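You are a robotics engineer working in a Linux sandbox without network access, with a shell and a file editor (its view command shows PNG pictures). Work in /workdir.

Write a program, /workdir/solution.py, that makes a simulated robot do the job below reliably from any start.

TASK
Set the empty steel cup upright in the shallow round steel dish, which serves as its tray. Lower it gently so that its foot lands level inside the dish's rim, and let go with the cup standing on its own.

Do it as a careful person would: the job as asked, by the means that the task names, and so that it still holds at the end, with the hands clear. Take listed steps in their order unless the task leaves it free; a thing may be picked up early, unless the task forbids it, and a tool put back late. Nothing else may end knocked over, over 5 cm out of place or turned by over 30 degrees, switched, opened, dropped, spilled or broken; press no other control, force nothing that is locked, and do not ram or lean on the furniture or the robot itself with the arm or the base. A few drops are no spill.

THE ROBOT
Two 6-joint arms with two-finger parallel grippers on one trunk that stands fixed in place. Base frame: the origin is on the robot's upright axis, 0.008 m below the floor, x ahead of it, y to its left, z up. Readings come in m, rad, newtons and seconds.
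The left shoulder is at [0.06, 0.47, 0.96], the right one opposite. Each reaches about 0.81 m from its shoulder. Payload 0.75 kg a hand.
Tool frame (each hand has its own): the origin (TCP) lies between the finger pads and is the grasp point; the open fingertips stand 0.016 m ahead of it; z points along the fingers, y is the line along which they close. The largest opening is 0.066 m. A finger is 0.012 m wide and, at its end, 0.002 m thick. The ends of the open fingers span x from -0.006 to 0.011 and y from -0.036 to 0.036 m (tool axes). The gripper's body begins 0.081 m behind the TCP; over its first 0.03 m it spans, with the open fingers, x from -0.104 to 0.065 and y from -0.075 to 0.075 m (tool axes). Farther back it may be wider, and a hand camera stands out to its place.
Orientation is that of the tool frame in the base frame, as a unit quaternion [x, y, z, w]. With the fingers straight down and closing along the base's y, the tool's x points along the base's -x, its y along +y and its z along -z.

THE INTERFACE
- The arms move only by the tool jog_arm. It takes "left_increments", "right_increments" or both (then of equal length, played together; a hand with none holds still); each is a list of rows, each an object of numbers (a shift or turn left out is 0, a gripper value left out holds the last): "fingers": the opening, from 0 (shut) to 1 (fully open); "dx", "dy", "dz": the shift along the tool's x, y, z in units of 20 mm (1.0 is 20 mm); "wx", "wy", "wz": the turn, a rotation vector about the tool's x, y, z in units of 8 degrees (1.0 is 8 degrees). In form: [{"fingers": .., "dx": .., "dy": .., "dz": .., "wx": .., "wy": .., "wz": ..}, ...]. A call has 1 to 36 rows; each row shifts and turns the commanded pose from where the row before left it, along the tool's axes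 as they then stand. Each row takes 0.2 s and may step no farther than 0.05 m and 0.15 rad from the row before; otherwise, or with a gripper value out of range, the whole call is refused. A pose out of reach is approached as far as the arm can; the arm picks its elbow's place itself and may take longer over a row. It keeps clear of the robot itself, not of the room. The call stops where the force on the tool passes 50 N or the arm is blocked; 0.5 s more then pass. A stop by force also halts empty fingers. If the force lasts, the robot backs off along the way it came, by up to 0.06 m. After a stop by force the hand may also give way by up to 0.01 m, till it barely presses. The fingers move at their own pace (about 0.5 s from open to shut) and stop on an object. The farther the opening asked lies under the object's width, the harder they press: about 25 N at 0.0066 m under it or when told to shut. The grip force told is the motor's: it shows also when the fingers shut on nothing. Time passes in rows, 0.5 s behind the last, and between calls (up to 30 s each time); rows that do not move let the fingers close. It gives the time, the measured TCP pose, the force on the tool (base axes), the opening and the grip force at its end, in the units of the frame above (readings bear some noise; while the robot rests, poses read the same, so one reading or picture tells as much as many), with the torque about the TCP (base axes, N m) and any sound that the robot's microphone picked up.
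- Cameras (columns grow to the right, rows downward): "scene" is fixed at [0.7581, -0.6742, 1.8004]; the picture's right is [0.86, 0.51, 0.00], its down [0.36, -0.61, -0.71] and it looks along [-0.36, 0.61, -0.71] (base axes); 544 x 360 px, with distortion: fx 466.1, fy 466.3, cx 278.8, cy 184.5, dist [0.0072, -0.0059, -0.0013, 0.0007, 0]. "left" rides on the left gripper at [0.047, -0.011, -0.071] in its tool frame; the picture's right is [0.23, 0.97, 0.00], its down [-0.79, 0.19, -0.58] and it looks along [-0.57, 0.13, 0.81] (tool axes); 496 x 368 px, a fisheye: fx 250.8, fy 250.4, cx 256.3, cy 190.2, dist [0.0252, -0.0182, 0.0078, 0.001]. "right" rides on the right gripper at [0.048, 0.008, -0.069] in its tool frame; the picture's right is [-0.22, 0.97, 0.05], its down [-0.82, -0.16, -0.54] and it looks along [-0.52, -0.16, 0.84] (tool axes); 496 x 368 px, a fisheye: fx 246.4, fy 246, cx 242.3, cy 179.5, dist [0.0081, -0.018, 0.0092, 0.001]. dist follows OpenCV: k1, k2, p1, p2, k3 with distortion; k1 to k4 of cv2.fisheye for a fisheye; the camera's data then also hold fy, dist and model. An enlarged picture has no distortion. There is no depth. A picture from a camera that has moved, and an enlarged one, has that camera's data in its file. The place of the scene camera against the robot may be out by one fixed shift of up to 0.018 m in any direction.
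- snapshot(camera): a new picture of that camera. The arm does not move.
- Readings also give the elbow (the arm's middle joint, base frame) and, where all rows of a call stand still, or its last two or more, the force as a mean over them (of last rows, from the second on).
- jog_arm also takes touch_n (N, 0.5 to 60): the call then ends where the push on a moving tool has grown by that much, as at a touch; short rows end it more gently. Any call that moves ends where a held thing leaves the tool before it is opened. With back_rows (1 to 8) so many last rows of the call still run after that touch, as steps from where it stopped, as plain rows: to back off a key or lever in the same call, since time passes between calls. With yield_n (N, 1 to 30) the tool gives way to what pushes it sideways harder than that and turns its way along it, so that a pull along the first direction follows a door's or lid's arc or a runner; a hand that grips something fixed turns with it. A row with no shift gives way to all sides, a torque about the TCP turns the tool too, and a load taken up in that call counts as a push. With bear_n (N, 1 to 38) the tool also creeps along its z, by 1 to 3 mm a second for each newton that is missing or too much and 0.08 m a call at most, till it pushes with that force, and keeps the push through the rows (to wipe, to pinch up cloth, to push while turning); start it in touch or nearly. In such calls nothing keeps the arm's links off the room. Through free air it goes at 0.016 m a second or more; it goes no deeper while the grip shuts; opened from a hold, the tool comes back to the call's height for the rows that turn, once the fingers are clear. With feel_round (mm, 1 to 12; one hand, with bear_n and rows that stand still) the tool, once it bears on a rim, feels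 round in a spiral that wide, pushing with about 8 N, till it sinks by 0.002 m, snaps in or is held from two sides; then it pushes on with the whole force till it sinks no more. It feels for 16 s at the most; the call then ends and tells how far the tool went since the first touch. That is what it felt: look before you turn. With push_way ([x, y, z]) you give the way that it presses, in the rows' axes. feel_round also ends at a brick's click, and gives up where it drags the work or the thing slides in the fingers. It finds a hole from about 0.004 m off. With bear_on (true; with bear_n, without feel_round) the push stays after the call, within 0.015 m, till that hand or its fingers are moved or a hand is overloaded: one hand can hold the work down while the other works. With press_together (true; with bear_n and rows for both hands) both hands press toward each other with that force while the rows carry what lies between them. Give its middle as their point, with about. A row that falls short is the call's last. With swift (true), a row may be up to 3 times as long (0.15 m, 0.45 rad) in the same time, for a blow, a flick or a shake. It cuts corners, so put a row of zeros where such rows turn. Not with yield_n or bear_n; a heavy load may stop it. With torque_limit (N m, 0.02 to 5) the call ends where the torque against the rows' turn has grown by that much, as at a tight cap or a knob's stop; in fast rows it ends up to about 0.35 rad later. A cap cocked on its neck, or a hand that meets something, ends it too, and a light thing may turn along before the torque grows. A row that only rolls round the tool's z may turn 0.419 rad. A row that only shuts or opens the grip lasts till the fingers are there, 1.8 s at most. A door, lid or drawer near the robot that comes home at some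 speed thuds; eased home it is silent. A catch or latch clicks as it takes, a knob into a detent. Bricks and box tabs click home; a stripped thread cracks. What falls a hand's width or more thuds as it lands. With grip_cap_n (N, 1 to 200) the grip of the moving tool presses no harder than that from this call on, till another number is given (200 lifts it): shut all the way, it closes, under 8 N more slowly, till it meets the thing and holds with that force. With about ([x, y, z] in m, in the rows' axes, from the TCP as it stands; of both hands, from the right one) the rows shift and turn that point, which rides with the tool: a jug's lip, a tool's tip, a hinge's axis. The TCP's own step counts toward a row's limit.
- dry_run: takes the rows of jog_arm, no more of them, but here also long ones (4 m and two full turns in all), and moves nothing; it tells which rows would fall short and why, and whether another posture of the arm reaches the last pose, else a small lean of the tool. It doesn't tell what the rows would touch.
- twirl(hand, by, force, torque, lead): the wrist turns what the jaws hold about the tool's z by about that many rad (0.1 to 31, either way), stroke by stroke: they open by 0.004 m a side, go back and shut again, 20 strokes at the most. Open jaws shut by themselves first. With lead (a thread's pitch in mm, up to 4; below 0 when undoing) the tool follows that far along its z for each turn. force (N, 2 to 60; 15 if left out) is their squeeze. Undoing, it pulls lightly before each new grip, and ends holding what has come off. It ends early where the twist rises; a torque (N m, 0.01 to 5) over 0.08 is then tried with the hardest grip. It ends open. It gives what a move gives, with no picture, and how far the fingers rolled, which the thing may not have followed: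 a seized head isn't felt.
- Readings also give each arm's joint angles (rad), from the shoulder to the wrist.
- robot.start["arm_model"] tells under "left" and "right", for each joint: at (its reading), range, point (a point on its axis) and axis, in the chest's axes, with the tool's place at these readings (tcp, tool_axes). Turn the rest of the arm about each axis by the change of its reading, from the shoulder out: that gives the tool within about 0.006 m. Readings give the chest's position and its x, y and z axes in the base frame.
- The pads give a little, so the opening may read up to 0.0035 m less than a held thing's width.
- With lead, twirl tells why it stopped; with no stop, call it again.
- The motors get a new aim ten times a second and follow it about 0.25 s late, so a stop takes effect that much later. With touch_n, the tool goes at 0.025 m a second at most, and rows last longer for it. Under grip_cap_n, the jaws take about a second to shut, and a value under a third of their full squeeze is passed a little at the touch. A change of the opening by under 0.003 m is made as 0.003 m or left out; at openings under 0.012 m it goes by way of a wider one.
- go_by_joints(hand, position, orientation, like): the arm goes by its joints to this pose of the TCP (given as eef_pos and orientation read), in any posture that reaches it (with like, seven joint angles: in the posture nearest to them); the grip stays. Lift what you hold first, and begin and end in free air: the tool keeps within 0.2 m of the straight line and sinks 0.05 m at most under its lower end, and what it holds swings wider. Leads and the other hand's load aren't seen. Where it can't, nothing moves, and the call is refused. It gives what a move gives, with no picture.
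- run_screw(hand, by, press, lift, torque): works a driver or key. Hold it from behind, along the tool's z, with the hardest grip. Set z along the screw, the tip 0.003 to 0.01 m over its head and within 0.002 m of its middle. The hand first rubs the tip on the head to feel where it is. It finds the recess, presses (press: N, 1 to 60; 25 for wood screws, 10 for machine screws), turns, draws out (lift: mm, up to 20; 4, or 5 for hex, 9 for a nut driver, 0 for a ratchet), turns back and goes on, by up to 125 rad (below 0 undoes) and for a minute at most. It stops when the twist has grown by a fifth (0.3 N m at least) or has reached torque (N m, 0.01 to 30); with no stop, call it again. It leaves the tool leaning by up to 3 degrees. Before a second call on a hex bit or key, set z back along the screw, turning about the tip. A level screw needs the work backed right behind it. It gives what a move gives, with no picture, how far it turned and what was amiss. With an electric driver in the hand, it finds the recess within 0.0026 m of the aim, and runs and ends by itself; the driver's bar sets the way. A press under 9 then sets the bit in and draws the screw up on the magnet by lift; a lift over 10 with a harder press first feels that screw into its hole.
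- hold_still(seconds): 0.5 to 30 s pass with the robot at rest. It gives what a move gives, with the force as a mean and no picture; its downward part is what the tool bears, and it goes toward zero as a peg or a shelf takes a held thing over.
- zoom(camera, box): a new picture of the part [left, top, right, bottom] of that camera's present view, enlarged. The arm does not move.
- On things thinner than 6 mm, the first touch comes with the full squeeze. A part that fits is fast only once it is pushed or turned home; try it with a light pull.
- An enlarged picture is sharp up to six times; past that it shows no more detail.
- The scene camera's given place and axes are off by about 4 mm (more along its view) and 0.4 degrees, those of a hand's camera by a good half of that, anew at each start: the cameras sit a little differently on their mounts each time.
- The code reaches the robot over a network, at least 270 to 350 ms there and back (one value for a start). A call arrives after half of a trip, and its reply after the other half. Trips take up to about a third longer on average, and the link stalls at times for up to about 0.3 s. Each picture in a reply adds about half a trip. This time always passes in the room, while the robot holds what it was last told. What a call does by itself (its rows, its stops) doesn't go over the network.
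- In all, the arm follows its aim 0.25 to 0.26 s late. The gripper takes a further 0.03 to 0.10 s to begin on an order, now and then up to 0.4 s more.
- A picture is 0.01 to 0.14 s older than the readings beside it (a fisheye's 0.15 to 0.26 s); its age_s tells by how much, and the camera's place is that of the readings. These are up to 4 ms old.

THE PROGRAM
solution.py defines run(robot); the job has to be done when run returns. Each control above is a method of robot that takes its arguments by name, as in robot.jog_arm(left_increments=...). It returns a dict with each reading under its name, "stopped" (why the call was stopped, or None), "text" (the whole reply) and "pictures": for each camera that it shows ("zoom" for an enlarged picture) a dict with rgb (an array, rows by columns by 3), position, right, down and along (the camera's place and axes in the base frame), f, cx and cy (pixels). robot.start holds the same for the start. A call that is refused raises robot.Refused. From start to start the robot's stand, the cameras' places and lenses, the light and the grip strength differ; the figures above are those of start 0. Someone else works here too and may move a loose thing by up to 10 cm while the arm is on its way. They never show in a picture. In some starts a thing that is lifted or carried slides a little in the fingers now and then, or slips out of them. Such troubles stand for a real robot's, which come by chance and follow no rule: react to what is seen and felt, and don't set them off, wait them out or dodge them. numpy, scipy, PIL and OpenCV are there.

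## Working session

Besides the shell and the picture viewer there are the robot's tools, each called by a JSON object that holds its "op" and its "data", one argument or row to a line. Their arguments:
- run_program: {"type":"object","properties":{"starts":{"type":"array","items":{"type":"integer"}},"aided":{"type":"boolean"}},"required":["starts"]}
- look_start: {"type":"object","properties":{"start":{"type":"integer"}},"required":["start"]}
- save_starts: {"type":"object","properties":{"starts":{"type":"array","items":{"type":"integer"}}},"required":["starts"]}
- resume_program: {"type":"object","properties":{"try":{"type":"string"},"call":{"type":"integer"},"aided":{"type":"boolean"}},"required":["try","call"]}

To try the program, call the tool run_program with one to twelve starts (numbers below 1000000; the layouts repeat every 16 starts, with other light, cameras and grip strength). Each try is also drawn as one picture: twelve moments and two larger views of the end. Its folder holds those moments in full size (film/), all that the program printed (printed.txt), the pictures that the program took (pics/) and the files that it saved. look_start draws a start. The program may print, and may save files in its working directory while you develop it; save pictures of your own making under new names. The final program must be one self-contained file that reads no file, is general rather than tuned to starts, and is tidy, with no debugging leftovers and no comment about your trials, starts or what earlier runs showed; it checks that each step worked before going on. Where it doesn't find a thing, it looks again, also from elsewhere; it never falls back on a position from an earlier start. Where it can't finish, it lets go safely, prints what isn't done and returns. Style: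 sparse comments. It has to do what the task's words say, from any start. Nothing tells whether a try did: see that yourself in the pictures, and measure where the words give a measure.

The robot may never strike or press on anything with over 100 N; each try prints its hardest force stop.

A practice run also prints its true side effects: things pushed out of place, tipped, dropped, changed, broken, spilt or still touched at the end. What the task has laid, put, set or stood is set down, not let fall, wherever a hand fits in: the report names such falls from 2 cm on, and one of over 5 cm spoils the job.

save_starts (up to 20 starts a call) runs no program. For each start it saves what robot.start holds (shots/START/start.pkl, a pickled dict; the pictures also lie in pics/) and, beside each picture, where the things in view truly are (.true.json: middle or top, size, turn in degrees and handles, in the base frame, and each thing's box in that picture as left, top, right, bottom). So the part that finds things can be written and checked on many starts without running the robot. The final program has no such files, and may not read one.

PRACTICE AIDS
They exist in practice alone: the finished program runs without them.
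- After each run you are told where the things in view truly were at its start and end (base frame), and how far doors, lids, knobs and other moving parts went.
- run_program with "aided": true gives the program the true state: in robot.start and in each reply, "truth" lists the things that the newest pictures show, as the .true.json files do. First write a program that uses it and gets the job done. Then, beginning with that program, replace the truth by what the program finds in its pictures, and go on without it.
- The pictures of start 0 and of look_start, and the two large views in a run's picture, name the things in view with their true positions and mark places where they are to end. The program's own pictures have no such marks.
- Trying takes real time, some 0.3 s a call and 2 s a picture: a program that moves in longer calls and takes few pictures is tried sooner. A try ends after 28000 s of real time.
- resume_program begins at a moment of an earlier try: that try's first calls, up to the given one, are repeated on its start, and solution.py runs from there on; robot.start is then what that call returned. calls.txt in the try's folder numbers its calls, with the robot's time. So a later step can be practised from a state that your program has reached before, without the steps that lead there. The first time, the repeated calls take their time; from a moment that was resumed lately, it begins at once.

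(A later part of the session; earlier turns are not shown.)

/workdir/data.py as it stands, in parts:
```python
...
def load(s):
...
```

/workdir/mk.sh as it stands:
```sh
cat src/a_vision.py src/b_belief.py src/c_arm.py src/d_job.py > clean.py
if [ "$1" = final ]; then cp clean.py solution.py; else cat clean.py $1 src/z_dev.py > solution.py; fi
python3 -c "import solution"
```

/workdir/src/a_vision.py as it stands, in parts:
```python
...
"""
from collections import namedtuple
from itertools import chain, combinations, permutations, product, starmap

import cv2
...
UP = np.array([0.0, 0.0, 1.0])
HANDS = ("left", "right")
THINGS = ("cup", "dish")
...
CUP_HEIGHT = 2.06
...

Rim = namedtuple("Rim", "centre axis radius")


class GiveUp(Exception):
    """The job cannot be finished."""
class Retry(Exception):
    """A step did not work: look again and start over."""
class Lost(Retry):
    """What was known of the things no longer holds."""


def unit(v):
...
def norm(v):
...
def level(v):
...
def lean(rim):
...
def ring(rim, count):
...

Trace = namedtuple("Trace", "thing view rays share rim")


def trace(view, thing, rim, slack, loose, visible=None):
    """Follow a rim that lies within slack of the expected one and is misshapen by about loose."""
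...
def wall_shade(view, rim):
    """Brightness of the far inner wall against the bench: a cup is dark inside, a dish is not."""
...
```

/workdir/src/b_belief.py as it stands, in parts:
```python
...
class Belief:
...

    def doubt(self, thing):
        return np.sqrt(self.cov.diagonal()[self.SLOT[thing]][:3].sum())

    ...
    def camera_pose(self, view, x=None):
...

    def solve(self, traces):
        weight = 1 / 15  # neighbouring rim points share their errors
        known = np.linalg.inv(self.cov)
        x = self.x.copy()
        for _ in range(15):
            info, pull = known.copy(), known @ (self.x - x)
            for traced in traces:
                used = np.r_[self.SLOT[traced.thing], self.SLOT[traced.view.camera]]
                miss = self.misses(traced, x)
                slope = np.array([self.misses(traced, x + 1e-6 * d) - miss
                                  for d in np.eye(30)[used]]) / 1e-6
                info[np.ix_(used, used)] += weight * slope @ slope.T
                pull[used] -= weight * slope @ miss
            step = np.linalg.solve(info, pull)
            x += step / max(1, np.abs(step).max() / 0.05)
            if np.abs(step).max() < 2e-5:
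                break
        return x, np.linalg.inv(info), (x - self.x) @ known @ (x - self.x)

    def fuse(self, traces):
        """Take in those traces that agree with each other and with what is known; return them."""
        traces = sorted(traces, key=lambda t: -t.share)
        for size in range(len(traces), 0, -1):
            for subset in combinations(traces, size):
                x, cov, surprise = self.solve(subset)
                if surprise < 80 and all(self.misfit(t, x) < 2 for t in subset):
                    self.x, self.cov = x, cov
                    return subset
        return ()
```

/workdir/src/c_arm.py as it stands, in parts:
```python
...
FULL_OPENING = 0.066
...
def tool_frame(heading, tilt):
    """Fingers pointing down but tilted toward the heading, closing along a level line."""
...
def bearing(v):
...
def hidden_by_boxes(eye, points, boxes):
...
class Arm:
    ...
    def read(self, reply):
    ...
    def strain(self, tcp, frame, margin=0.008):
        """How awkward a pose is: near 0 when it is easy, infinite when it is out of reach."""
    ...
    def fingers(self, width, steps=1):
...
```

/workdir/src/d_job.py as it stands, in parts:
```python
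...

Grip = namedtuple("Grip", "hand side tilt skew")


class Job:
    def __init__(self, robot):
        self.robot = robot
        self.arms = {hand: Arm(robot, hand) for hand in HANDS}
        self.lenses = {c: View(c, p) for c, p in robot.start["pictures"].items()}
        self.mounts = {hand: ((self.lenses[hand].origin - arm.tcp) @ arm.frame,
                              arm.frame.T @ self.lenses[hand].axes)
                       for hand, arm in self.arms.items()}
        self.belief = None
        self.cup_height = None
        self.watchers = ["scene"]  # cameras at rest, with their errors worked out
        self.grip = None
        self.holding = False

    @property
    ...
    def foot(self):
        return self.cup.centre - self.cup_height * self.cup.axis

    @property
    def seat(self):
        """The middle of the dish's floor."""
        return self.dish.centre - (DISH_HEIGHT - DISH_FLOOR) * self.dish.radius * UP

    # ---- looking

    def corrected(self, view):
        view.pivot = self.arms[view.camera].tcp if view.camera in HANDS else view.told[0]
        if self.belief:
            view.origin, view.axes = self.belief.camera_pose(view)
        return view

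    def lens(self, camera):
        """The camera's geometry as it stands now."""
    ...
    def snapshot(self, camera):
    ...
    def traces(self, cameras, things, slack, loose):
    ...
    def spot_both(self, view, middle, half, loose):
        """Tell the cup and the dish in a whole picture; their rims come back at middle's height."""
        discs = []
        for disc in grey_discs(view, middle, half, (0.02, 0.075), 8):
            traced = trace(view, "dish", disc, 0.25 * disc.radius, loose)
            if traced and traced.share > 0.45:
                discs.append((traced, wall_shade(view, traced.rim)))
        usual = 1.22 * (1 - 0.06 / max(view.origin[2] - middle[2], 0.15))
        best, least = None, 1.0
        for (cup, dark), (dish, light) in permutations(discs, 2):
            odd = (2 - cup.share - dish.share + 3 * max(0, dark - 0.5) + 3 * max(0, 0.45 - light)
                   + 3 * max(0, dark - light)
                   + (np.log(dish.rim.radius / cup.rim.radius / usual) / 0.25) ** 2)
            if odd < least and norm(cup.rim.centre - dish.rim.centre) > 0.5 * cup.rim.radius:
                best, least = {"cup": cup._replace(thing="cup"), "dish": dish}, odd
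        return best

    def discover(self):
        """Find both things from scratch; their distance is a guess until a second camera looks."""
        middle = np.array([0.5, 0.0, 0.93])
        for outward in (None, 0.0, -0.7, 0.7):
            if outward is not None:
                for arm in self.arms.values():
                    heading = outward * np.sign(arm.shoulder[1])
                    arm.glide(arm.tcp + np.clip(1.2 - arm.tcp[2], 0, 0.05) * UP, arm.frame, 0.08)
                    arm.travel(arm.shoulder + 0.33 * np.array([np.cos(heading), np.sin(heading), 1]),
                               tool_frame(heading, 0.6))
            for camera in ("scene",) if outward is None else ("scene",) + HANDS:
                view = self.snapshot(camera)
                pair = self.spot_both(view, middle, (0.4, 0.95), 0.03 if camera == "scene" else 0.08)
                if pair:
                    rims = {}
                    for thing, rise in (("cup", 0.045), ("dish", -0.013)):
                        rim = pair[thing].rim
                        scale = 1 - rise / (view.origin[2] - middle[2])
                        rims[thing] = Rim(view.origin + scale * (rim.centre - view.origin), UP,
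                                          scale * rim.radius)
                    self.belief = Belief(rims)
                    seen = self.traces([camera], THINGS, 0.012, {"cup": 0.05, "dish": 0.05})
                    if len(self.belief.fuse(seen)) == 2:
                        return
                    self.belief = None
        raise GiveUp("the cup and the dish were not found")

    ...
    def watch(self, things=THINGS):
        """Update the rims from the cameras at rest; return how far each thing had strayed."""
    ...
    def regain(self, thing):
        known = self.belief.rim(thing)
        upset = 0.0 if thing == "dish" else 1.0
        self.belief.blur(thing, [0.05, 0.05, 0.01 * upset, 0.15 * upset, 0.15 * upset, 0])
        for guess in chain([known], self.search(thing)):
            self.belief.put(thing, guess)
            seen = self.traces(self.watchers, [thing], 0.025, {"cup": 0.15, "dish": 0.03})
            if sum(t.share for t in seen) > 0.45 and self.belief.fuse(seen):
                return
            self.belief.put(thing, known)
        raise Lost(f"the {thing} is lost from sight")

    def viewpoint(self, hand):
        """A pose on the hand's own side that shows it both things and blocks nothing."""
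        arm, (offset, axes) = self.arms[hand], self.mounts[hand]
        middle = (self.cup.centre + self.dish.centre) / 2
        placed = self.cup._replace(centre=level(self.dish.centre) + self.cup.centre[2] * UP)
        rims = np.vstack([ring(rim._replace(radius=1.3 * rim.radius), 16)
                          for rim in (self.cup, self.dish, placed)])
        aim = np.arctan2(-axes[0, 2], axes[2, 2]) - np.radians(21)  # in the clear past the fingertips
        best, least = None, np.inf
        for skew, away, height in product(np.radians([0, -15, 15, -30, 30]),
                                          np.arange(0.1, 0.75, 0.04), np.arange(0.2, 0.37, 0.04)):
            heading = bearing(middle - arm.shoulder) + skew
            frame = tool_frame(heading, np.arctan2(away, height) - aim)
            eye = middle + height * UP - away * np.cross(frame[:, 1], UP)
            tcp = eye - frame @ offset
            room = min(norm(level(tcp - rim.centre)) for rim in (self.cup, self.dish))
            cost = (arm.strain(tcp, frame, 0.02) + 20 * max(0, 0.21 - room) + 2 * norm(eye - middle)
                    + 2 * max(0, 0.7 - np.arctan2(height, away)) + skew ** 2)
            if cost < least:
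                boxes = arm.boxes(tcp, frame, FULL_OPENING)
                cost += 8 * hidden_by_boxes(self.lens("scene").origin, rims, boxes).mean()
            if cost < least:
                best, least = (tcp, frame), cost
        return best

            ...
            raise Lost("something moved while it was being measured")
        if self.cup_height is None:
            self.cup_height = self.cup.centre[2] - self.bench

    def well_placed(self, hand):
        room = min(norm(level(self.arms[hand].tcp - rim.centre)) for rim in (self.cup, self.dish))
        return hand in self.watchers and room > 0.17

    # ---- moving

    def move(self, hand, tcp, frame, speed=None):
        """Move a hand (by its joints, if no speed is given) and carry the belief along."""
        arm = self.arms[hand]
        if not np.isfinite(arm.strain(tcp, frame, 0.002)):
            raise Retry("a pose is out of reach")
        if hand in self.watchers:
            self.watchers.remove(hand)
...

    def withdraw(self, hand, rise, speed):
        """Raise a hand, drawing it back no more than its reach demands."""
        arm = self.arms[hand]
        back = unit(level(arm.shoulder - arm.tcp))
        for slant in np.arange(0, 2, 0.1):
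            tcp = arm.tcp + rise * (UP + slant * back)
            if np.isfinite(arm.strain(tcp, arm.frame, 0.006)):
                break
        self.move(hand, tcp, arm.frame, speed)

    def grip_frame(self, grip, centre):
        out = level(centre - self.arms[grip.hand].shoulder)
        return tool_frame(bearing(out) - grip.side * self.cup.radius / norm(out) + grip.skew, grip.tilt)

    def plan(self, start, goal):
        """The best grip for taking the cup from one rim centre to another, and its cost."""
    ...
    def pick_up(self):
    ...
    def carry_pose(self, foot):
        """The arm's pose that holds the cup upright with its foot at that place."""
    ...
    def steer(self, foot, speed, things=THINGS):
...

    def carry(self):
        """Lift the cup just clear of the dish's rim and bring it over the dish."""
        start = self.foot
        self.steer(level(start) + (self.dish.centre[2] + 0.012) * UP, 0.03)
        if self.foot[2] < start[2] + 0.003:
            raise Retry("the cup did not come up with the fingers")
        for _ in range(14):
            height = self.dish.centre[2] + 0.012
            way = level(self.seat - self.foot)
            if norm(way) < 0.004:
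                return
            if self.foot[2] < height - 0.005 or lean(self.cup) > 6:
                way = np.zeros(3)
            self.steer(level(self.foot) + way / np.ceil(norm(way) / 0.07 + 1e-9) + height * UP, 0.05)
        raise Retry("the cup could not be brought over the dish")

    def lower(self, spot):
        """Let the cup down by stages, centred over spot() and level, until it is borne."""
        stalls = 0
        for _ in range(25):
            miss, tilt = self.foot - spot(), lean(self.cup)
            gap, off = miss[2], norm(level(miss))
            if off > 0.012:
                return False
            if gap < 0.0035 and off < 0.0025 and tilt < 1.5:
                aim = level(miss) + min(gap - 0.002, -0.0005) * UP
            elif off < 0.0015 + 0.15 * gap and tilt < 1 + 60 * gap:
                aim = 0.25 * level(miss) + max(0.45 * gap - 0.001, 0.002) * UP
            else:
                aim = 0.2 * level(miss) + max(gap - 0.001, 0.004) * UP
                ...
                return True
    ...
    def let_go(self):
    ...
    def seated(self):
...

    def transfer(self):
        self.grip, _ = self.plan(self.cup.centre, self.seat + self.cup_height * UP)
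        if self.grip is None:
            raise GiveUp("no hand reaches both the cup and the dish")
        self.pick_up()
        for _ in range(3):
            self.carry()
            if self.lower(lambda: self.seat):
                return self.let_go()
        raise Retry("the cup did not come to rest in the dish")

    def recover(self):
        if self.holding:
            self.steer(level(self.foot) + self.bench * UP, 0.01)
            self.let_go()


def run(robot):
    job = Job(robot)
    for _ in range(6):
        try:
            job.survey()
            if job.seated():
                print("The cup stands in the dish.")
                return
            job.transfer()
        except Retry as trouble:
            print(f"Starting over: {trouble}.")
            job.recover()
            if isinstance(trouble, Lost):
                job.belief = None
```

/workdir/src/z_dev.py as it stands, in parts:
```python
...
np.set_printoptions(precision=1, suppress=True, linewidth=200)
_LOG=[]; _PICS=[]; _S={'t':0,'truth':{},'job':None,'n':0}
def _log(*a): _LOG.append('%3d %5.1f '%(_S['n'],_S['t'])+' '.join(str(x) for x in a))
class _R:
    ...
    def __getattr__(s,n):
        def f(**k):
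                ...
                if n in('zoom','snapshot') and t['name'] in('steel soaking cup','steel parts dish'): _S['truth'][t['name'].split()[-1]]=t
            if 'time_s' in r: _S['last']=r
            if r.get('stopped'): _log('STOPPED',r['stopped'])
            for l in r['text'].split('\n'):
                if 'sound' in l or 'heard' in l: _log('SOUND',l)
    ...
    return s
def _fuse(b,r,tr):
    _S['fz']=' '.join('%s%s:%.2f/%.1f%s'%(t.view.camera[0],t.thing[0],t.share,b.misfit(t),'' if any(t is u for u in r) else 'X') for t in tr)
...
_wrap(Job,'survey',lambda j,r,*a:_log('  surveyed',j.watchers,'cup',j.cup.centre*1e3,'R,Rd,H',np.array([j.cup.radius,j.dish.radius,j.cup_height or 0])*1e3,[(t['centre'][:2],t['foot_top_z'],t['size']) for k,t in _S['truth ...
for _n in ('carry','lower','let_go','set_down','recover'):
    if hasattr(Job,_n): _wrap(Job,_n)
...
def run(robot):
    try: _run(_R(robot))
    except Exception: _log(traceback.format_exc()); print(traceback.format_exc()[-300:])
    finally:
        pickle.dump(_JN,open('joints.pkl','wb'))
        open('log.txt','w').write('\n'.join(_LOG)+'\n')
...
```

View /workdir/v/a.png

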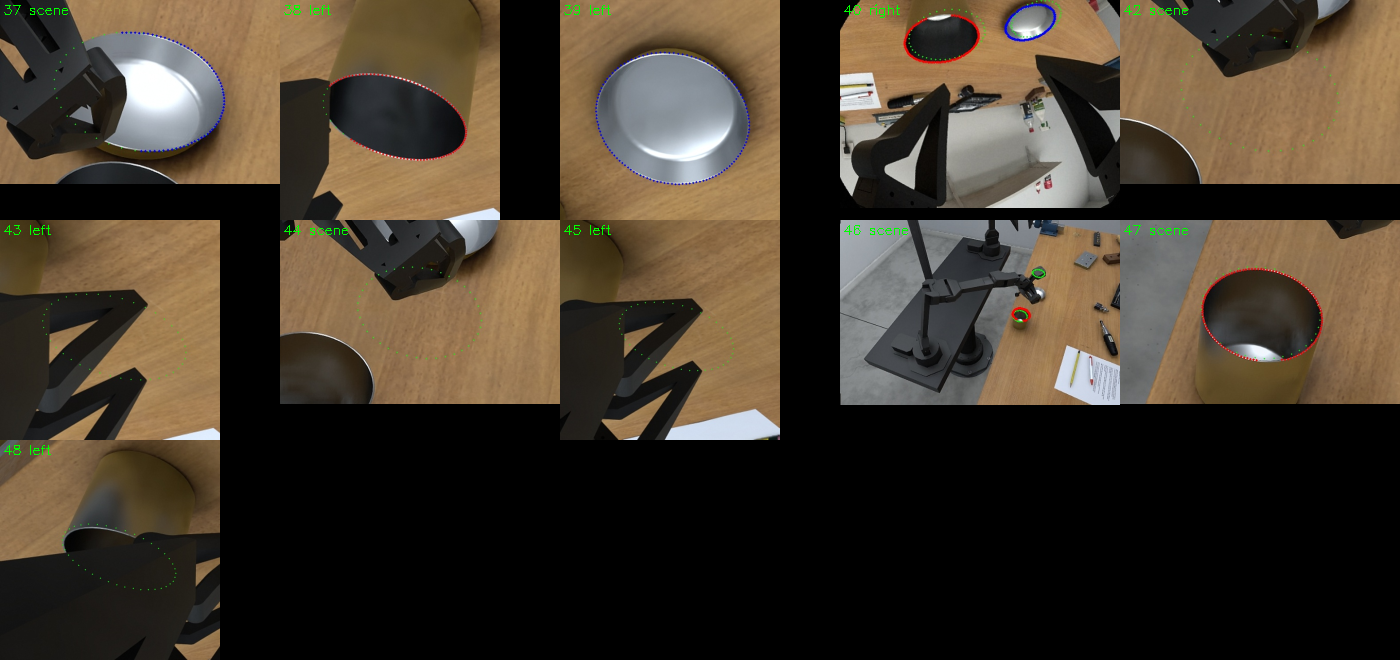

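```bash
cd /workdir && python3 - <<'E'
import re
def sub(f,a,b):
    s=open(f).read(); assert s.count(a)==1,(f,a,s.count(a)); open(f,'w').write(s.replace(a,b))
def between(f,a,b,new):
    s=open(f).read(); i=s.index(a); j=s.index(b,i) if b else len(s); open(f,'w').write(s[:i]+new+s[j:])
open('ed.py','w').write('''A,B,C,D,Z=('src/'+n+'.py' for n in ('a_vision','b_belief','c_arm','d_job','z_dev'))
def sub(f,a,b):
    s=open(f).read(); assert s.count(a)==1,(f,a,s.count(a)); open(f,'w').write(s.replace(a,b))
def between(f,a,b,new):
    s=open(f).read(); i=s.index(a); j=s.index(b,i) if b else len(s); open(f,'w').write(s[:i]+new+s[j:])
''')
from ed import *
sub(A,'from collections import namedtuple\n','from collections import namedtuple\nfrom contextlib import suppress\n')
sub(A,'Trace = namedtuple("Trace", "thing view rays share rim")\n\n\n','')
sub(A,'Rim = namedtuple("Rim", "centre axis radius")\n','Rim = namedtuple("Rim", "centre axis radius")\nTrace = namedtuple("Trace", "thing view rays share rim")\nGrip = namedtuple("Grip", "hand side tilt skew")\n')
sub(D,'Grip = namedtuple("Grip", "hand side tilt skew")\n\n\n','')
sub(A,'"""What was known of the things no longer holds."""','"""A thing is not to be seen where it should be, nor near there."""')
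between(B,'    def solve(self, traces):','    def fuse','''    def offset(self, traced, x=None):
        """How far the traced rim's middle lies beside the believed one, in radii."""
        rim, view = self.rim(traced.thing, x), traced.view
        origin, axes = self.camera_pose(view, x)
        seen = traced.rim.centre - view.origin
        return (unit(rim.centre - origin) @ axes * norm(seen) - seen @ view.axes) / traced.rim.radius

    def solve(self, traces):
        known = np.linalg.inv(self.cov)
        x = self.x.copy()
        for _ in range(20):
            info, pull = known.copy(), known @ (self.x - x)
            for traced in traces:
                # From afar only the middles are matched. Rim points share their errors.
                far = norm(self.offset(traced, x)) > 0.4
                measure, weight = (self.offset, 2000) if far else (self.misses, 1 / 15)
                used = np.r_[self.SLOT[traced.thing], self.SLOT[traced.view.camera]]
                miss = measure(traced, x)
                slope = np.array([measure(traced, x + 1e-6 * d) - miss for d in np.eye(30)[used]]) / 1e-6
                info[np.ix_(used, used)] += weight * slope @ slope.T
                pull[used] -= weight * slope @ miss
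            step = np.linalg.solve(info, pull)
            x += step / max(1, np.abs(step).max() / 0.05)
            if np.abs(step).max() < 2e-5:
                break
        return x, np.linalg.inv(info), (x - self.x) @ known @ (x - self.x)

''')
sub(D,'discs.append((traced, wall_shade(view, traced.rim)))','discs.append((traced._replace(rim=disc), wall_shade(view, disc)))')
sub(D,'''        self.grip = None
        self.holding = False
''','''        self.poor_eyes = []  # places from which a hand's camera failed to make out the things
        self.stand = None  # where the cup last stood on the bench
        self.grip = None
        self.holding = False
        self.lowered = False
''')
between(D,'    def viewpoint(self, hand):','    # ---- moving','''    def view_cost(self, hand, tcp, frame, bound=np.inf):
        """Low for a pose that shows the hand both things from near and blocks nothing."""
        arm, (offset, axes) = self.arms[hand], self.mounts[hand]
        cup, dish, eye = self.cup, self.dish, tcp + frame @ offset
        room = min(norm(level(tcp - rim.centre)) for rim in (cup, dish))
        steepness = min(unit(eye - rim.centre)[2] for rim in (cup, dish))
        cost = (arm.strain(tcp, frame, 0.02) + 20 * max(0, 0.21 - room) + 3 * max(0, 0.6 - steepness)
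                + norm(2 * eye - cup.centre - dish.centre)
                + sum(norm(eye - poor) < 0.07 for poor in self.poor_eyes))
        if cost >= bound:
            return cost
        placed = cup._replace(centre=level(dish.centre) + cup.centre[2] * UP)
        rims = np.vstack([ring(rim._replace(radius=1.3 * rim.radius), 16) for rim in (cup, dish, placed)])
        boxes = arm.boxes(tcp, frame, FULL_OPENING)
        unseen = hidden_by_boxes(eye, rims, boxes) | (unit(rims - eye) @ frame @ axes[:, 2] < 0.8)
        return cost + 4 * unseen.mean() + 8 * hidden_by_boxes(self.lens("scene").origin, rims, boxes).mean()

    def viewpoint(self, hand):
        arm, (offset, axes) = self.arms[hand], self.mounts[hand]
        middle = (self.cup.centre + self.dish.centre) / 2
        aim = np.arctan2(-axes[0, 2], axes[2, 2]) - np.radians(17)  # just past the fingertips
        best, least = None, np.inf
        for skew, away, height in product(np.radians([0, -15, 15, -30, 30]),
                                          np.arange(0.1, 0.75, 0.04), np.arange(0.2, 0.37, 0.04)):
            heading = bearing(middle - arm.shoulder) + skew
            frame = tool_frame(heading, np.arctan2(away, height) - aim)
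            tcp = middle + height * UP - away * np.cross(frame[:, 1], UP) - frame @ offset
            cost = self.view_cost(hand, tcp, frame, least)
            if cost < least:
                best, least = (tcp, frame), cost
        return best, least

    def stand_back(self, hand):
        """Take a hand to its viewpoint, unless it already watches from one nearly as good."""
        arm = self.arms[hand]
        pose, cost = self.viewpoint(hand)
        if hand in self.watchers and self.view_cost(hand, arm.tcp, arm.frame) < cost + 0.4:
            return
        rise = min(self.cup.centre[2] + 0.12 + self.belief.doubt("dish") - arm.tcp[2], 0.07)
        if rise > 0.02:
            self.withdraw(hand, rise, 0.08)
        if pose:
            self.move(hand, *pose)
        if arm.width < 0.9 * FULL_OPENING:
            arm.fingers(FULL_OPENING)

    def take_watch(self, hand):
        """Work out the error of a hand's camera from the rims and make it a watcher."""
        prior, needed = self.belief.x, 1
        if self.belief.doubt("dish") > 0.02:
            middle = (self.cup.centre + self.dish.centre) / 2
            pair, needed = self.spot_both(self.snapshot(hand), middle, (0.3, 0.35), 0.08), 2
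            if pair:
                self.belief.x = self.belief.solve(pair.values())[0]
        seen = self.traces([hand], THINGS, 0.03, {"cup": 0.07, "dish": 0.07})
        self.belief.x = prior
        if self.belief.fuse(seen, needed):
            self.watchers.append(hand)
        else:
            self.poor_eyes.append(self.lens(hand).told[0])

    def post(self, hands):
        """Set these hands to watch."""
        for hand in hands:
            self.stand_back(hand)
        moved = [hand for hand in hands if hand not in self.watchers]
        if moved:
            self.watch()
        for hand in moved:
            self.take_watch(hand)

    def survey(self):
        """With both hands standing back, measure both things with all three cameras."""
        fresh = self.belief is None
        if fresh:
            self.watchers = ["scene"]
            self.discover()
        try:
            for _ in range(2 if fresh else 1):
                self.post(sorted(HANDS, key=lambda h: norm(self.cup.centre - self.arms[h].shoulder)))
            if len(self.watchers) < 2:
                raise Retry("no hand's camera shows the things")
            if max(self.watch().values()) > 0.004 and fresh:
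                raise Retry("something moved while it was being measured")
        except Retry as trouble:
            if fresh or isinstance(trouble, Lost):
                self.belief = None
            raise
        if self.cup_height is None:
            self.cup_height = self.cup.centre[2] - self.bench
        if self.stand is None or self.clearance() > 0:
            self.stand = self.foot

''')
sub(B,'''    def fuse(self, traces):''','''    def fuse(self, traces, needed=1):''')
sub(B,'range(len(traces), 0, -1)','range(len(traces), needed - 1, -1)')
sub(B,'''    def doubt(self, thing):
        return np.sqrt(self.cov.diagonal()[self.SLOT[thing]][:3].sum())''','''    def height_doubt(self):
        return np.sqrt(self.cov.diagonal()[self.SLOT["dish"]][2])''')
s=open(D).read().replace('self.belief.doubt("dish")','self.belief.height_doubt()').replace('height_doubt() > 0.02','height_doubt() > 0.015'); open(D,'w').write(s)
sub(D,'if len(self.belief.fuse(seen)) == 2:','if self.belief.fuse(seen, 2):')
sub(D,'''    # ---- looking
''','''    def clearance(self):
        """The level gap between the cup and the dish."""
        return norm(level(self.foot - self.dish.centre)) - self.cup.radius - self.dish.radius

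    # ---- looking
''')
sub(D,'return self.cup.centre - self.cup_height * self.cup.axis','return self.cup.centre - (self.cup_height or CUP_HEIGHT * self.cup.radius) * self.cup.axis')
between(D,'    def withdraw(self','    def grip_frame','''    def withdraw(self, hand, rise, speed):
        """Raise a hand as far as it can, drawing it back no more than its reach demands."""
        arm = self.arms[hand]
        back = unit(level(arm.shoulder - arm.tcp))
        for part, slant in product((1, 0.7, 0.4), np.arange(0, 2, 0.1)):
            tcp = arm.tcp + part * rise * (UP + slant * back)
            if np.isfinite(arm.strain(tcp, arm.frame, 0.006)):
                return self.move(hand, tcp, arm.frame, speed)

''')
sub(D,'''        raise Lost(f"the {thing} is lost from sight")''','''        pinned = thing == "dish" and not self.holding and self.clearance() < 0 and lean(self.cup) > 3
        if not pinned:  # a cup that leans on the dish may tip it and hide it
            raise Lost(f"the {thing} is lost from sight")''')
between(D,'    def transfer(self):',None,'''    def transfer(self):
        self.lowered = False
        self.grip, _ = self.plan(self.cup.centre, self.seat + self.cup_height * UP)
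        if self.grip is None:
            raise GiveUp("no hand reaches both the cup and the dish")
        self.pick_up()
        for _ in range(3):
            self.carry()
            if self.lower():
                self.lowered = True
                return self.let_go()
        raise Retry("the cup did not come to rest in the dish")

    def set_aside(self):
        """Stand a held cup back on the bench, clear of the dish, by sight as far as it is seen."""
        away = level(self.stand - self.dish.centre)
        away *= max(1, (self.cup.radius + self.dish.radius + 0.015) / norm(away))
        spot, over = level(self.dish.centre) + away, (self.dish.centre[2] + 0.012) * UP
        for foot, speed in ((level(self.foot) + over, 0.03), (spot + over, 0.05),
                            (spot + (self.bench + 0.007) * UP, 0.02),
                            (spot + (self.bench - 0.002) * UP, 0.008)):
            if self.holding:
                with suppress(Retry):
                    self.steer(foot, speed, ["cup"])
        if self.holding:
            with suppress(Retry):
                self.let_go()

    def work(self, rounds=8):
        for left in reversed(range(rounds)):
            try:
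                self.survey()
                if self.lowered and self.seated():
                    return
                if left:
                    self.transfer()
            except (Retry, self.robot.Refused) as trouble:
                print(f"Looking again: {trouble}.")
            finally:
                if self.holding:
                    self.set_aside()
        raise GiveUp("repeated attempts did not work")


def run(robot):
    try:
        Job(robot).work()
        print("The cup stands on its own in the dish.")
    except GiveUp as reason:
        print(f"Not done: the cup is not seen to stand in the dish; {reason}.")
''')
sub(D,'''    def lower(self, spot):
        """Let the cup down by stages, centred over spot() and level, until it is borne."""''','''    def lower(self):
        """Let the cup down by stages, centred and level, until the dish bears it."""''')
s=open(D).read().replace('spot()','self.seat'); open(D,'w').write(s)
between(D,'    def carry(self):','    def lower(self)','''    def carry(self):
        """Lift the cup clear of the dish's rim and bring it over the dish."""
        start, goal = self.foot, self.seat
        height = self.dish.centre[2] + 0.012
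        self.steer(level(start) + max(height, start[2] + 0.012) * UP, 0.03)
        if self.foot[2] < start[2] + 0.003:
            raise Retry("the cup did not come up with the fingers")
        for _ in range(14):
            if norm(self.seat - goal) > 0.02:
                goal = self.seat
                if not np.isfinite(self.arm.strain(*self.carry_pose(level(goal) + height * UP))):
                    raise Retry("the dish was moved out of this grip's reach")
                self.post([hand for hand in HANDS if hand != self.grip.hand])
            way = level(self.seat - self.foot)
            if norm(way) < 0.004:
                return
            if self.foot[2] < height - 0.005 or lean(self.cup) > 6:
                way = np.zeros(3)
            self.steer(level(self.foot) + way / np.ceil(norm(way) / 0.07 + 1e-9) + height * UP, 0.05)
        raise Retry("the cup could not be brought over the dish")

''')
sub(Z,"'set_down','recover'","'set_aside'")
sub(Z,"            if 'time_s' in r: _S['last']=r\n","            if 'time_s' in r: _S['last']=r\n            _RP.append((n,k,{**r,'pictures':{c:{a:b for a,b in p.items() if a!='rgb'} for c,p in r.get('pictures',{}).items()}}))\n")
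sub(Z,"_LOG=[];","_RP=[]; _LOG=[];")
sub(Z,"        pickle.dump(_JN,","        pickle.dump((dict(robot.start),_RP),open('replies.pkl','wb'))\n        pickle.dump(_JN,")
E
cat > replay.py <<'E'
import sys,glob,pickle,cv2,os,numpy as np
class End(BaseException): pass
class Robot:
    class Refused(Exception): pass
    def __init__(s,d,stop=1e9):
        s.start,s.rp=pickle.load(open(d+'/replies.pkl','rb')); s.i=0; s.stop=stop
        s.pics=[os.path.abspath(p) for p in sorted(glob.glob(d+'/pics/*.png')) if '/000_' not in p]; s.k=0
    def __getattr__(s,n):
        def f(**k):
            if s.i>=min(len(s.rp),s.stop) or s.rp[s.i][0]!=n: raise End(s.i,n)
            r=s.rp[s.i][2]; s.i+=1
            m=len(r['pictures']); P=s.pics[s.k:s.k+m]; s.k+=m
            for c,p in r['pictures'].items(): p['rgb']=cv2.imread([x for x in P if x.endswith(c+'.png')][0])[...,::-1]
            return r
        return f
def rundir(s): return sorted(glob.glob(f'runs/*_start{s}'))[-1]
E
sh mk.sh
```

```text
(no output)
```

{"op": "run_program", "data": {
  "starts": [2,3,5,6,7,9],
  "aided": true
}}

```text
start 2: the program ran to its end; ended at 2 s after 3 calls; force stops 0; side effects: none; picture: runs/012_start2/film.png
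truly, at the start (base frame, m): steel soaking cup middle [0.371, -0.08, 0.993], turned -87.0 degrees; steel parts dish middle [0.374, 0.088, 0.964], turned -108.0 degrees; yellow pencil middle [0.622, -0.295, 0.96], turned 10.0 degrees; router bit holder middle [0.672, 0.109, 0.973], turned -30.0 degrees
truly, at the end (base frame, m): steel soaking cup middle [0.371, -0.08, 0.993], turned -87.0 degrees; steel parts dish middle [0.374, 0.088, 0.964], turned -108.0 degrees; yellow pencil middle [0.622, -0.295, 0.96], turned 10.0 degrees; router bit holder middle [0.672, 0.109, 0.973], turned -30.0 degrees
)
    ~~~~~~~~~~~~~^^
  File "solution.py", line 710, in discover
    if self.belief.fuse(seen, 2):
       ~~~~~~~~~~~~~~~~^^^^^^^^^
  File "solution.py", line 1117, in f
    if after: after(s,r,*a,**k)
              ~~~~~^^^^^^^^^^^^
TypeError: _fuse() takes 3 positional arguments but 4 were given

start 3: the program ran to its end; ended at 2 s after 3 calls; force stops 0; side effects: none; picture: runs/012_start3/film.png
truly, at the start (base frame, m): steel soaking cup middle [0.393, -0.066, 0.868], turned -69.0 degrees; steel parts dish middle [0.384, 0.083, 0.84], turned -87.0 degrees; precautions leaflet middle [0.581, 0.218, 0.843], its own corners [[0.617, 0.173, 0.853], [0.606, 0.269, 0.854], [0.545, 0.262, 0.831], [0.556, 0.166, 0.831]], 99% lying open; router bit holder middle [0.649, 0.132, 0.848], turned -70.0 degrees; round-over router bit middle [0.656, 0.113, 0.844], turned -70.0 degrees; case lid middle [0.666, 0.26, 0.837], turned to 180.0 degrees (shut 0.0, open 180.0); yellow pencil middle [0.609, -0.26, 0.834], turned 47.0 degrees; red click pen middle [0.668, -0.248, 0.838], turned 173.0 degrees; screwdriver chuck middle [0.689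, -0.006, 0.848], turned to -0.0 degrees (shut 0.0, open 360.0); tapped steel plate middle [0.608, 0.494, 0.84], turned -50.0 degrees; sheet of notes middle [0.686, -0.275, 0.831], its own corners [[0.563, -0.167, 0.831], [0.551, -0.367, 0.831], [0.809, -0.384, 0.831], [0.822, -0.183, 0.831]], 100% lying open
truly, at the end (base frame, m): steel soaking cup middle [0.393, -0.066, 0.868], turned -69.0 degrees; steel parts dish middle [0.384, 0.083, 0.84], turned -87.0 degrees; precautions leaflet middle [0.581, 0.218, 0.843], its own corners [[0.617, 0.173, 0.853], [0.606, 0.269, 0.854], [0.545, 0.262, 0.831], [0.556, 0.166, 0.831]], 99% lying open; router bit holder middle [0.649, 0.132, 0.848], turned -70.0 degrees; round-over router bit middle [0.656, 0.113, 0.844], turned -70.0 degrees; case lid middle [0.666, 0.26, 0.837], turned to 180.0 degrees (shut 0.0, open 180.0); yellow pencil middle [0.609, -0.26, 0.834], turned 47.0 degrees; red click pen middle [0.668, -0.248, 0.838], turned 173.0 degrees; screwdriver chuck middle [0.689, -0.006, 0.848], turned to -0.0 degrees (shut 0.0, open 360.0); tapped steel plate middle [0.608, 0.494, 0.84], turned -50.0 degrees; sheet of notes middle [0.686, -0.275, 0.831], its own corners [[0.563, -0.167, 0.831], [0.551, -0.367, 0.831], [0.809, -0.384, 0.831], [0.822, -0.183, 0.831]], 100% lying open
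truly, parts that move: case lid turns from 0 (shut) to 180 (open) degrees: 180 at the start, 180 to 180 on the way, 180 at the end; screwdriver chuck turns from 0 (shut) to 360 (open) degrees: -0 at the start, -0 to -0 on the way, -0 at the end
)
    ~~~~~~~~~~~~~^^
  File "solution.py", line 710, in discover
    if self.belief.fuse(seen, 2):
       ~~~~~~~~~~~~~~~~^^^^^^^^^
  File "solution.py", line 1117, in f
    if after: after(s,r,*a,**k)
              ~~~~~^^^^^^^^^^^^
TypeError: _fuse() takes 3 positional arguments but 4 were given

start 5: the program ran to its end; ended at 2 s after 3 calls; force stops 0; side effects: none; picture: runs/012_start5/film.png
truly, at the start (base frame, m): steel soaking cup middle [0.485, -0.02, 1.008], turned -76.0 degrees; steel parts dish middle [0.511, 0.152, 0.979], turned -88.0 degrees
truly, at the end (base frame, m): steel soaking cup middle [0.485, -0.02, 1.008], turned -76.0 degrees; steel parts dish middle [0.511, 0.152, 0.979], turned -88.0 degrees
)
    ~~~~~~~~~~~~~^^
  File "solution.py", line 710, in discover
    if self.belief.fuse(seen, 2):
       ~~~~~~~~~~~~~~~~^^^^^^^^^
  File "solution.py", line 1117, in f
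    if after: after(s,r,*a,**k)
              ~~~~~^^^^^^^^^^^^
TypeError: _fuse() takes 3 positional arguments but 4 were given

start 6: the program ran to its end; ended at 2 s after 3 calls; force stops 0; side effects: none; picture: runs/012_start6/film.png
truly, at the start (base frame, m): steel soaking cup middle [0.551, -0.133, 1.01], turned -111.0 degrees; steel parts dish middle [0.572, 0.047, 0.98], turned -78.0 degrees; long ground wire middle [0.633, -0.712, 0.973], turned -179.0 degrees; medium ground wire middle [0.645, -0.681, 0.973], turned 177.0 degrees; short ground wire middle [0.656, -0.65, 0.973], turned 174.0 degrees
truly, at the end (base frame, m): steel soaking cup middle [0.551, -0.133, 1.01], turned -111.0 degrees; steel parts dish middle [0.572, 0.047, 0.98], turned -78.0 degrees; long ground wire middle [0.633, -0.712, 0.973], turned -179.0 degrees; medium ground wire middle [0.645, -0.681, 0.973], turned 177.0 degrees; short ground wire middle [0.656, -0.65, 0.973], turned 174.0 degrees
)
    ~~~~~~~~~~~~~^^
  File "solution.py", line 710, in discover
    if self.belief.fuse(seen, 2):
       ~~~~~~~~~~~~~~~~^^^^^^^^^
  File "solution.py", line 1117, in f
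    if after: after(s,r,*a,**k)
              ~~~~~^^^^^^^^^^^^
TypeError: _fuse() takes 3 positional arguments but 4 were given

start 7: the program ran to its end; ended at 2 s after 3 calls; force stops 0; side effects: none; picture: runs/012_start7/film.png
truly, at the start (base frame, m): steel soaking cup middle [0.4, -0.107, 0.88], turned -84.0 degrees; steel parts dish middle [0.383, 0.053, 0.854], turned -89.0 degrees; five millimeter flat bit middle [0.483, -0.251, 0.85], turned -76.0 degrees; router bit holder middle [0.622, 0.021, 0.862], turned -10.0 degrees; round-over router bit middle [0.643, 0.018, 0.862], turned -10.0 degrees; yellow pencil middle [0.634, -0.285, 0.85], turned 40.0 degrees
truly, at the end (base frame, m): steel soaking cup middle [0.4, -0.107, 0.88], turned -84.0 degrees; steel parts dish middle [0.383, 0.053, 0.854], turned -89.0 degrees; five millimeter flat bit middle [0.483, -0.251, 0.85], turned -76.0 degrees; router bit holder middle [0.622, 0.021, 0.862], turned -10.0 degrees; round-over router bit middle [0.643, 0.018, 0.862], turned -10.0 degrees; yellow pencil middle [0.634, -0.285, 0.85], turned 40.0 degrees
)
    ~~~~~~~~~~~~~^^
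  File "solution.py", line 710, in discover
    if self.belief.fuse(seen, 2):
       ~~~~~~~~~~~~~~~~^^^^^^^^^
  File "solution.py", line 1117, in f
    if after: after(s,r,*a,**k)
              ~~~~~^^^^^^^^^^^^
TypeError: _fuse() takes 3 positional arguments but 4 were given

start 9: the program ran to its end; ended at 2 s after 3 calls; force stops 0; side effects: none; picture: runs/012_start9/film.png
truly, at the start (base frame, m): steel soaking cup middle [0.508, -0.204, 0.999], turned -101.0 degrees; steel parts dish middle [0.522, -0.023, 0.97], turned -109.0 degrees; bench vise screw bar middle [0.38, 0.748, 1.01], turned to -0.0 degrees (shut 0.0, open -200.0); bench vise jaw middle [0.474, 0.741, 1.027], slid to 0.0 (shut 0.0, open 0.086)
truly, at the end (base frame, m): steel soaking cup middle [0.508, -0.204, 0.999], turned -101.0 degrees; steel parts dish middle [0.522, -0.023, 0.97], turned -109.0 degrees; bench vise screw bar middle [0.38, 0.748, 1.01], turned to -0.0 degrees (shut 0.0, open -200.0); bench vise jaw middle [0.474, 0.741, 1.027], slid to 0.0 (shut 0.0, open 0.086)
truly, parts that move: bench vise screw bar turns from 0 (shut) to -200 (open) degrees: -0 at the start, -0 to -0 on the way, -0 at the end; bench vise jaw slides from 0 (shut) to 86 (open) mm: 0 at the start, 0 to 0 on the way, 0 at the end
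)
    ~~~~~~~~~~~~~^^
  File "solution.py", line 710, in discover
    if self.belief.fuse(seen, 2):
       ~~~~~~~~~~~~~~~~^^^^^^^^^
  File "solution.py", line 1117, in f
    if after: after(s,r,*a,**k)
              ~~~~~^^^^^^^^^^^^
TypeError: _fuse() takes 3 positional arguments but 4 were given
```

```bash
cd /workdir && python3 summ.py
```

```text
012_start2 [] [] err 0.0 lift [] land [] end  dishmoves -1 rej 0
      3 Traceback (most recent call last):
      TypeError: takes 3 positional arguments but 4 were given
012_start3 [] [] err 0.0 lift [] land [] end  dishmoves -1 rej 0
      3 Traceback (most recent call last):
      TypeError: takes 3 positional arguments but 4 were given
012_start5 [] [] err 0.0 lift [] land [] end  dishmoves -1 rej 0
      3 Traceback (most recent call last):
      TypeError: takes 3 positional arguments but 4 were given
012_start6 [] [] err 0.0 lift [] land [] end  dishmoves -1 rej 0
      3 Traceback (most recent call last):
      TypeError: takes 3 positional arguments but 4 were given
012_start7 [] [] err 0.0 lift [] land [] end  dishmoves -1 rej 0
      3 Traceback (most recent call last):
      TypeError: takes 3 positional arguments but 4 were given
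012_start9 [] [] err 0.0 lift [] land [] end  dishmoves -1 rej 0
      3 Traceback (most recent call last):
      TypeError: takes 3 positional arguments but 4 were given
```

```bash
cd /workdir && sed -i 's/def _fuse(b,r,tr):/def _fuse(b,r,tr,*a):/' src/z_dev.py && sed -i 's/print(traceback.format_exc()\[-300:\])/print(traceback.format_exc()[-120:])/' src/z_dev.py && sh mk.sh
```

```text
(no output)
```

{"op": "run_program", "data": {
  "starts": [5],
  "aided": true
}}

```text
start 5: the program ran to its end; ended at 85 s after 84 calls; force stops 0; side effects: none; picture: runs/013_start5/film.png
truly, at the start (base frame, m): steel soaking cup middle [0.485, -0.02, 1.008], turned -76.0 degrees; steel parts dish middle [0.511, 0.152, 0.979], turned -88.0 degrees
truly, at the end (base frame, m): steel soaking cup middle [0.512, 0.151, 1.012], turned -56.0 degrees; steel parts dish middle [0.511, 0.152, 0.979], turned -88.0 degrees
truly, parts that move: knurled collet nut turns from 0 (shut) to 180 (open) degrees: 0 at the start, 0 to 0 on the way, 0 at the end; screwdriver chuck turns from 0 (shut) to 360 (open) degrees: -0 at the start, -0 to -0 on the way, -0 at the end; torque setting sleeve turns from 0 (shut) to 1800 (open) degrees: 0 at the start, 0 to 0 on the way, 0 at the end; small bearing ring turns from 0 (shut) to 360 (open) degrees: 0 at the start, 0 to 0 on the way, 0 at the end; right bench drawer slides from 0 (shut) to 408 (open) mm: 35.4 at the start, 35.4 to 35.4 on the way, 35.4 at the end; left bench drawer slides from 0 (shut) to 408 (open) mm: 0 at the start, 0 to 0 on the way, 0 at the end
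The cup stands on its own in the dish.
```

```bash
cd /workdir && python3 summ.py
```

```text
013_start5 ['84', '81.7'] ['left -1 [40.  0.]'] err 1.3 lift [' tilt 2/0'] land ['[ 1 0 34] tilt 0/0'] end [ 1 -1 33] tilt 0/0 dishmoves 0 rej 0
```

{"op": "run_program", "data": {
  "starts": [2,3,6,7,9,11],
  "aided": true
}}

```text
start 2: the program ran to its end; ended at 315 s after 281 calls; force stops 0; side effects: none; picture: runs/014_start2/film.png
truly, at the start (base frame, m): steel soaking cup middle [0.371, -0.08, 0.993], turned -87.0 degrees; steel parts dish middle [0.374, 0.088, 0.964], turned -108.0 degrees; yellow pencil middle [0.622, -0.295, 0.96], turned 10.0 degrees; router bit holder middle [0.672, 0.109, 0.973], turned -30.0 degrees
truly, at the end (base frame, m): steel soaking cup middle [0.376, 0.088, 0.997], turned 92.0 degrees; steel parts dish middle [0.374, 0.088, 0.964], turned -108.0 degrees
truly, parts that move: knurled collet nut turns from 0 (shut) to 180 (open) degrees: 0 at the start, 0 to 0 on the way, 0 at the end; screwdriver chuck turns from 0 (shut) to 360 (open) degrees: -0 at the start, -0 to -0 on the way, -0 at the end; torque setting sleeve turns from 0 (shut) to 1800 (open) degrees: 0 at the start, 0 to 0 on the way, 0 at the end; small bearing ring turns from 0 (shut) to 360 (open) degrees: 0 at the start, 0 to 0 on the way, 0 at the end; right bench drawer slides from 0 (shut) to 400 (open) mm: 0 at the start, 0 to 0 on the way, 0 at the end; pen button slides from 0 (shut) to 5 (open) mm: -0 at the start, -0 to -0 on the way, -0 at the end
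Looking again: a pose is out of reach.
Looking again: a pose is out of reach.
Looking again: a pose is out of reach.
Looking again: a pose is out of reach.
The cup stands on its own in the dish.

start 3: the program ran to its end; ended at 90 s after 90 calls; force stops 0; side effects: none; picture: runs/014_start3/film.png
truly, at the start (base frame, m): steel soaking cup middle [0.393, -0.066, 0.868], turned -69.0 degrees; steel parts dish middle [0.384, 0.083, 0.84], turned -87.0 degrees; precautions leaflet middle [0.581, 0.218, 0.843], its own corners [[0.617, 0.173, 0.853], [0.606, 0.269, 0.854], [0.545, 0.262, 0.831], [0.556, 0.166, 0.831]], 99% lying open; router bit holder middle [0.649, 0.132, 0.848], turned -70.0 degrees; round-over router bit middle [0.656, 0.113, 0.844], turned -70.0 degrees; case lid middle [0.666, 0.26, 0.837], turned to 180.0 degrees (shut 0.0, open 180.0); yellow pencil middle [0.609, -0.26, 0.834], turned 47.0 degrees; red click pen middle [0.668, -0.248, 0.838], turned 173.0 degrees; screwdriver chuck middle [0.689, -0.006, 0.848], turned to -0.0 degrees (shut 0.0, open 360.0); tapped steel plate middle [0.608, 0.494, 0.84], turned -50.0 degrees; sheet of notes middle [0.686, -0.275, 0.831], its own corners [[0.563, -0.167, 0.831], [0.551, -0.367, 0.831], [0.809, -0.384, 0.831], [0.822, -0.183, 0.831]], 100% lying open
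truly, at the end (base frame, m): steel soaking cup middle [0.384, 0.081, 0.872], turned -50.0 degrees; steel parts dish middle [0.384, 0.082, 0.84], turned -87.0 degrees; precautions leaflet middle [0.581, 0.218, 0.843], its own corners [[0.617, 0.173, 0.853], [0.606, 0.269, 0.854], [0.545, 0.262, 0.831], [0.556, 0.166, 0.831]], 99% lying open
truly, parts that move: case lid turns from 0 (shut) to 180 (open) degrees: 180 at the start, 180 to 180 on the way, 180 at the end; screwdriver chuck turns from 0 (shut) to 360 (open) degrees: -0 at the start, -0 to -0 on the way, -0 at the end; torque setting sleeve turns from 0 (shut) to 1800 (open) degrees: 0 at the start, 0 to 0 on the way, 0 at the end; right bench drawer slides from 0 (shut) to 353 (open) mm: 0 at the start, 0 to 0 on the way, 0 at the end; knurled collet nut turns from 0 (shut) to 180 (open) degrees: 0 at the start, 0 to 0 on the way, 0 at the end
The cup stands on its own in the dish.

start 6: the program ran to its end; ended at 17 s after 20 calls; force stops 0; side effects: none; picture: runs/014_start6/film.png
truly, at the start (base frame, m): steel soaking cup middle [0.551, -0.133, 1.01], turned -111.0 degrees; steel parts dish middle [0.572, 0.047, 0.98], turned -78.0 degrees; long ground wire middle [0.633, -0.712, 0.973], turned -179.0 degrees; medium ground wire middle [0.645, -0.681, 0.973], turned 177.0 degrees; short ground wire middle [0.656, -0.65, 0.973], turned 174.0 degrees
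truly, at the end (base frame, m): steel soaking cup middle [0.551, -0.133, 1.01], turned -111.0 degrees; steel parts dish middle [0.572, 0.047, 0.98], turned -78.0 degrees
Not done: the cup is not seen to stand in the dish; no hand reaches both the cup and the dish.

start 7: the program ran to its end; ended at 102 s after 96 calls; force stops 0; side effects: none; picture: runs/014_start7/film.png
truly, at the start (base frame, m): steel soaking cup middle [0.4, -0.107, 0.88], turned -84.0 degrees; steel parts dish middle [0.383, 0.053, 0.854], turned -89.0 degrees; five millimeter flat bit middle [0.483, -0.251, 0.85], turned -76.0 degrees; router bit holder middle [0.622, 0.021, 0.862], turned -10.0 degrees; round-over router bit middle [0.643, 0.018, 0.862], turned -10.0 degrees; yellow pencil middle [0.634, -0.285, 0.85], turned 40.0 degrees
truly, at the end (base frame, m): steel soaking cup middle [0.384, 0.054, 0.884], turned -79.0 degrees; steel parts dish middle [0.383, 0.053, 0.854], turned -89.0 degrees; five millimeter flat bit middle [0.483, -0.251, 0.85], turned -76.0 degrees
truly, parts that move: screwdriver chuck turns from 0 (shut) to 360 (open) degrees: -0 at the start, -0 to -0 on the way, -0 at the end; torque setting sleeve turns from 0 (shut) to 1800 (open) degrees: 0 at the start, 0 to 0 on the way, 0 at the end; right bench drawer slides from 0 (shut) to 357 (open) mm: 0 at the start, 0 to 0 on the way, 0 at the end; pen button slides from 0 (shut) to 5 (open) mm: -0 at the start, -0 to -0 on the way, -0 at the end; left bench drawer slides from 0 (shut) to 357 (open) mm: 43.9 at the start, 43.9 to 43.9 on the way, 43.9 at the end
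The cup stands on its own in the dish.

start 9: the program ran to its end; ended at 91 s after 90 calls; force stops 0; side effects: none; picture: runs/014_start9/film.png
truly, at the start (base frame, m): steel soaking cup middle [0.508, -0.204, 0.999], turned -101.0 degrees; steel parts dish middle [0.522, -0.023, 0.97], turned -109.0 degrees; bench vise screw bar middle [0.38, 0.748, 1.01], turned to -0.0 degrees (shut 0.0, open -200.0); bench vise jaw middle [0.474, 0.741, 1.027], slid to 0.0 (shut 0.0, open 0.086)
truly, at the end (base frame, m): steel soaking cup middle [0.523, -0.021, 1.003], turned -102.0 degrees; steel parts dish middle [0.522, -0.023, 0.97], turned -109.0 degrees
truly, parts that move: bench vise screw bar turns from 0 (shut) to -200 (open) degrees: -0 at the start, -0 to -0 on the way, -0 at the end; bench vise jaw slides from 0 (shut) to 86 (open) mm: 0 at the start, 0 to 0 on the way, 0 at the end; screwdriver chuck turns from 0 (shut) to 360 (open) degrees: -0 at the start, -0 to -0 on the way, -0 at the end; torque setting sleeve turns from 0 (shut) to 1800 (open) degrees: 0 at the start, 0 to 0 on the way, 0 at the end; right bench drawer slides from 0 (shut) to 408 (open) mm: 0 at the start, 0 to 0 on the way, 0 at the end; knurled collet nut turns from 0 (shut) to 180 (open) degrees: 0 at the start, 0 to 0 on the way, 0 at the end; pen button slides from 0 (shut) to 5 (open) mm: -0 at the start, -0 to -0 on the way, -0 at the end; left bench drawer slides from 0 (shut) to 408 (open) mm: 42.8 at the start, 42.8 to 42.8 on the way, 42.8 at the end
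The cup stands on its own in the dish.

start 11: the program ran to its end; ended at 83 s after 87 calls; force stops 0; side effects: none; picture: runs/014_start11/film.png
truly, at the start (base frame, m): steel soaking cup middle [0.358, -0.131, 0.876], turned -78.0 degrees; steel parts dish middle [0.341, 0.025, 0.85], turned -98.0 degrees; round-over router bit middle [0.606, -0.025, 0.856], turned -118.0 degrees; knurled collet nut middle [0.608, -0.022, 0.857], turned to 0.0 degrees (shut 0.0, open 180.0); router bit holder middle [0.616, -0.007, 0.859], turned -118.0 degrees; yellow pencil middle [0.59, -0.301, 0.846], turned 51.0 degrees; precautions leaflet middle [0.651, 0.208, 0.86], its own corners [[0.619, 0.159, 0.864], [0.708, 0.196, 0.854], [0.683, 0.256, 0.854], [0.594, 0.22, 0.865]], 100% lying open; screwdriver chuck middle [0.662, -0.045, 0.859], turned to -0.0 degrees (shut 0.0, open 360.0)
truly, at the end (base frame, m): steel soaking cup middle [0.342, 0.026, 0.88], turned -81.0 degrees; steel parts dish middle [0.341, 0.025, 0.85], turned -98.0 degrees
truly, parts that move: knurled collet nut turns from 0 (shut) to 180 (open) degrees: 0 at the start, 0 to 0 on the way, 0 at the end; screwdriver chuck turns from 0 (shut) to 360 (open) degrees: -0 at the start, -0 to -0 on the way, -0 at the end; torque setting sleeve turns from 0 (shut) to 1800 (open) degrees: 0 at the start, 0 to 0 on the way, 0 at the end; case lid turns from 0 (shut) to 180 (open) degrees: 180 at the start, 180 to 180 on the way, 180 at the end; case latch turns from 0 (shut) to 80 (open) degrees: 56.5 at the start, 56.5 to 56.5 on the way, 56.5 at the end
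The cup stands on its own in the dish.
```

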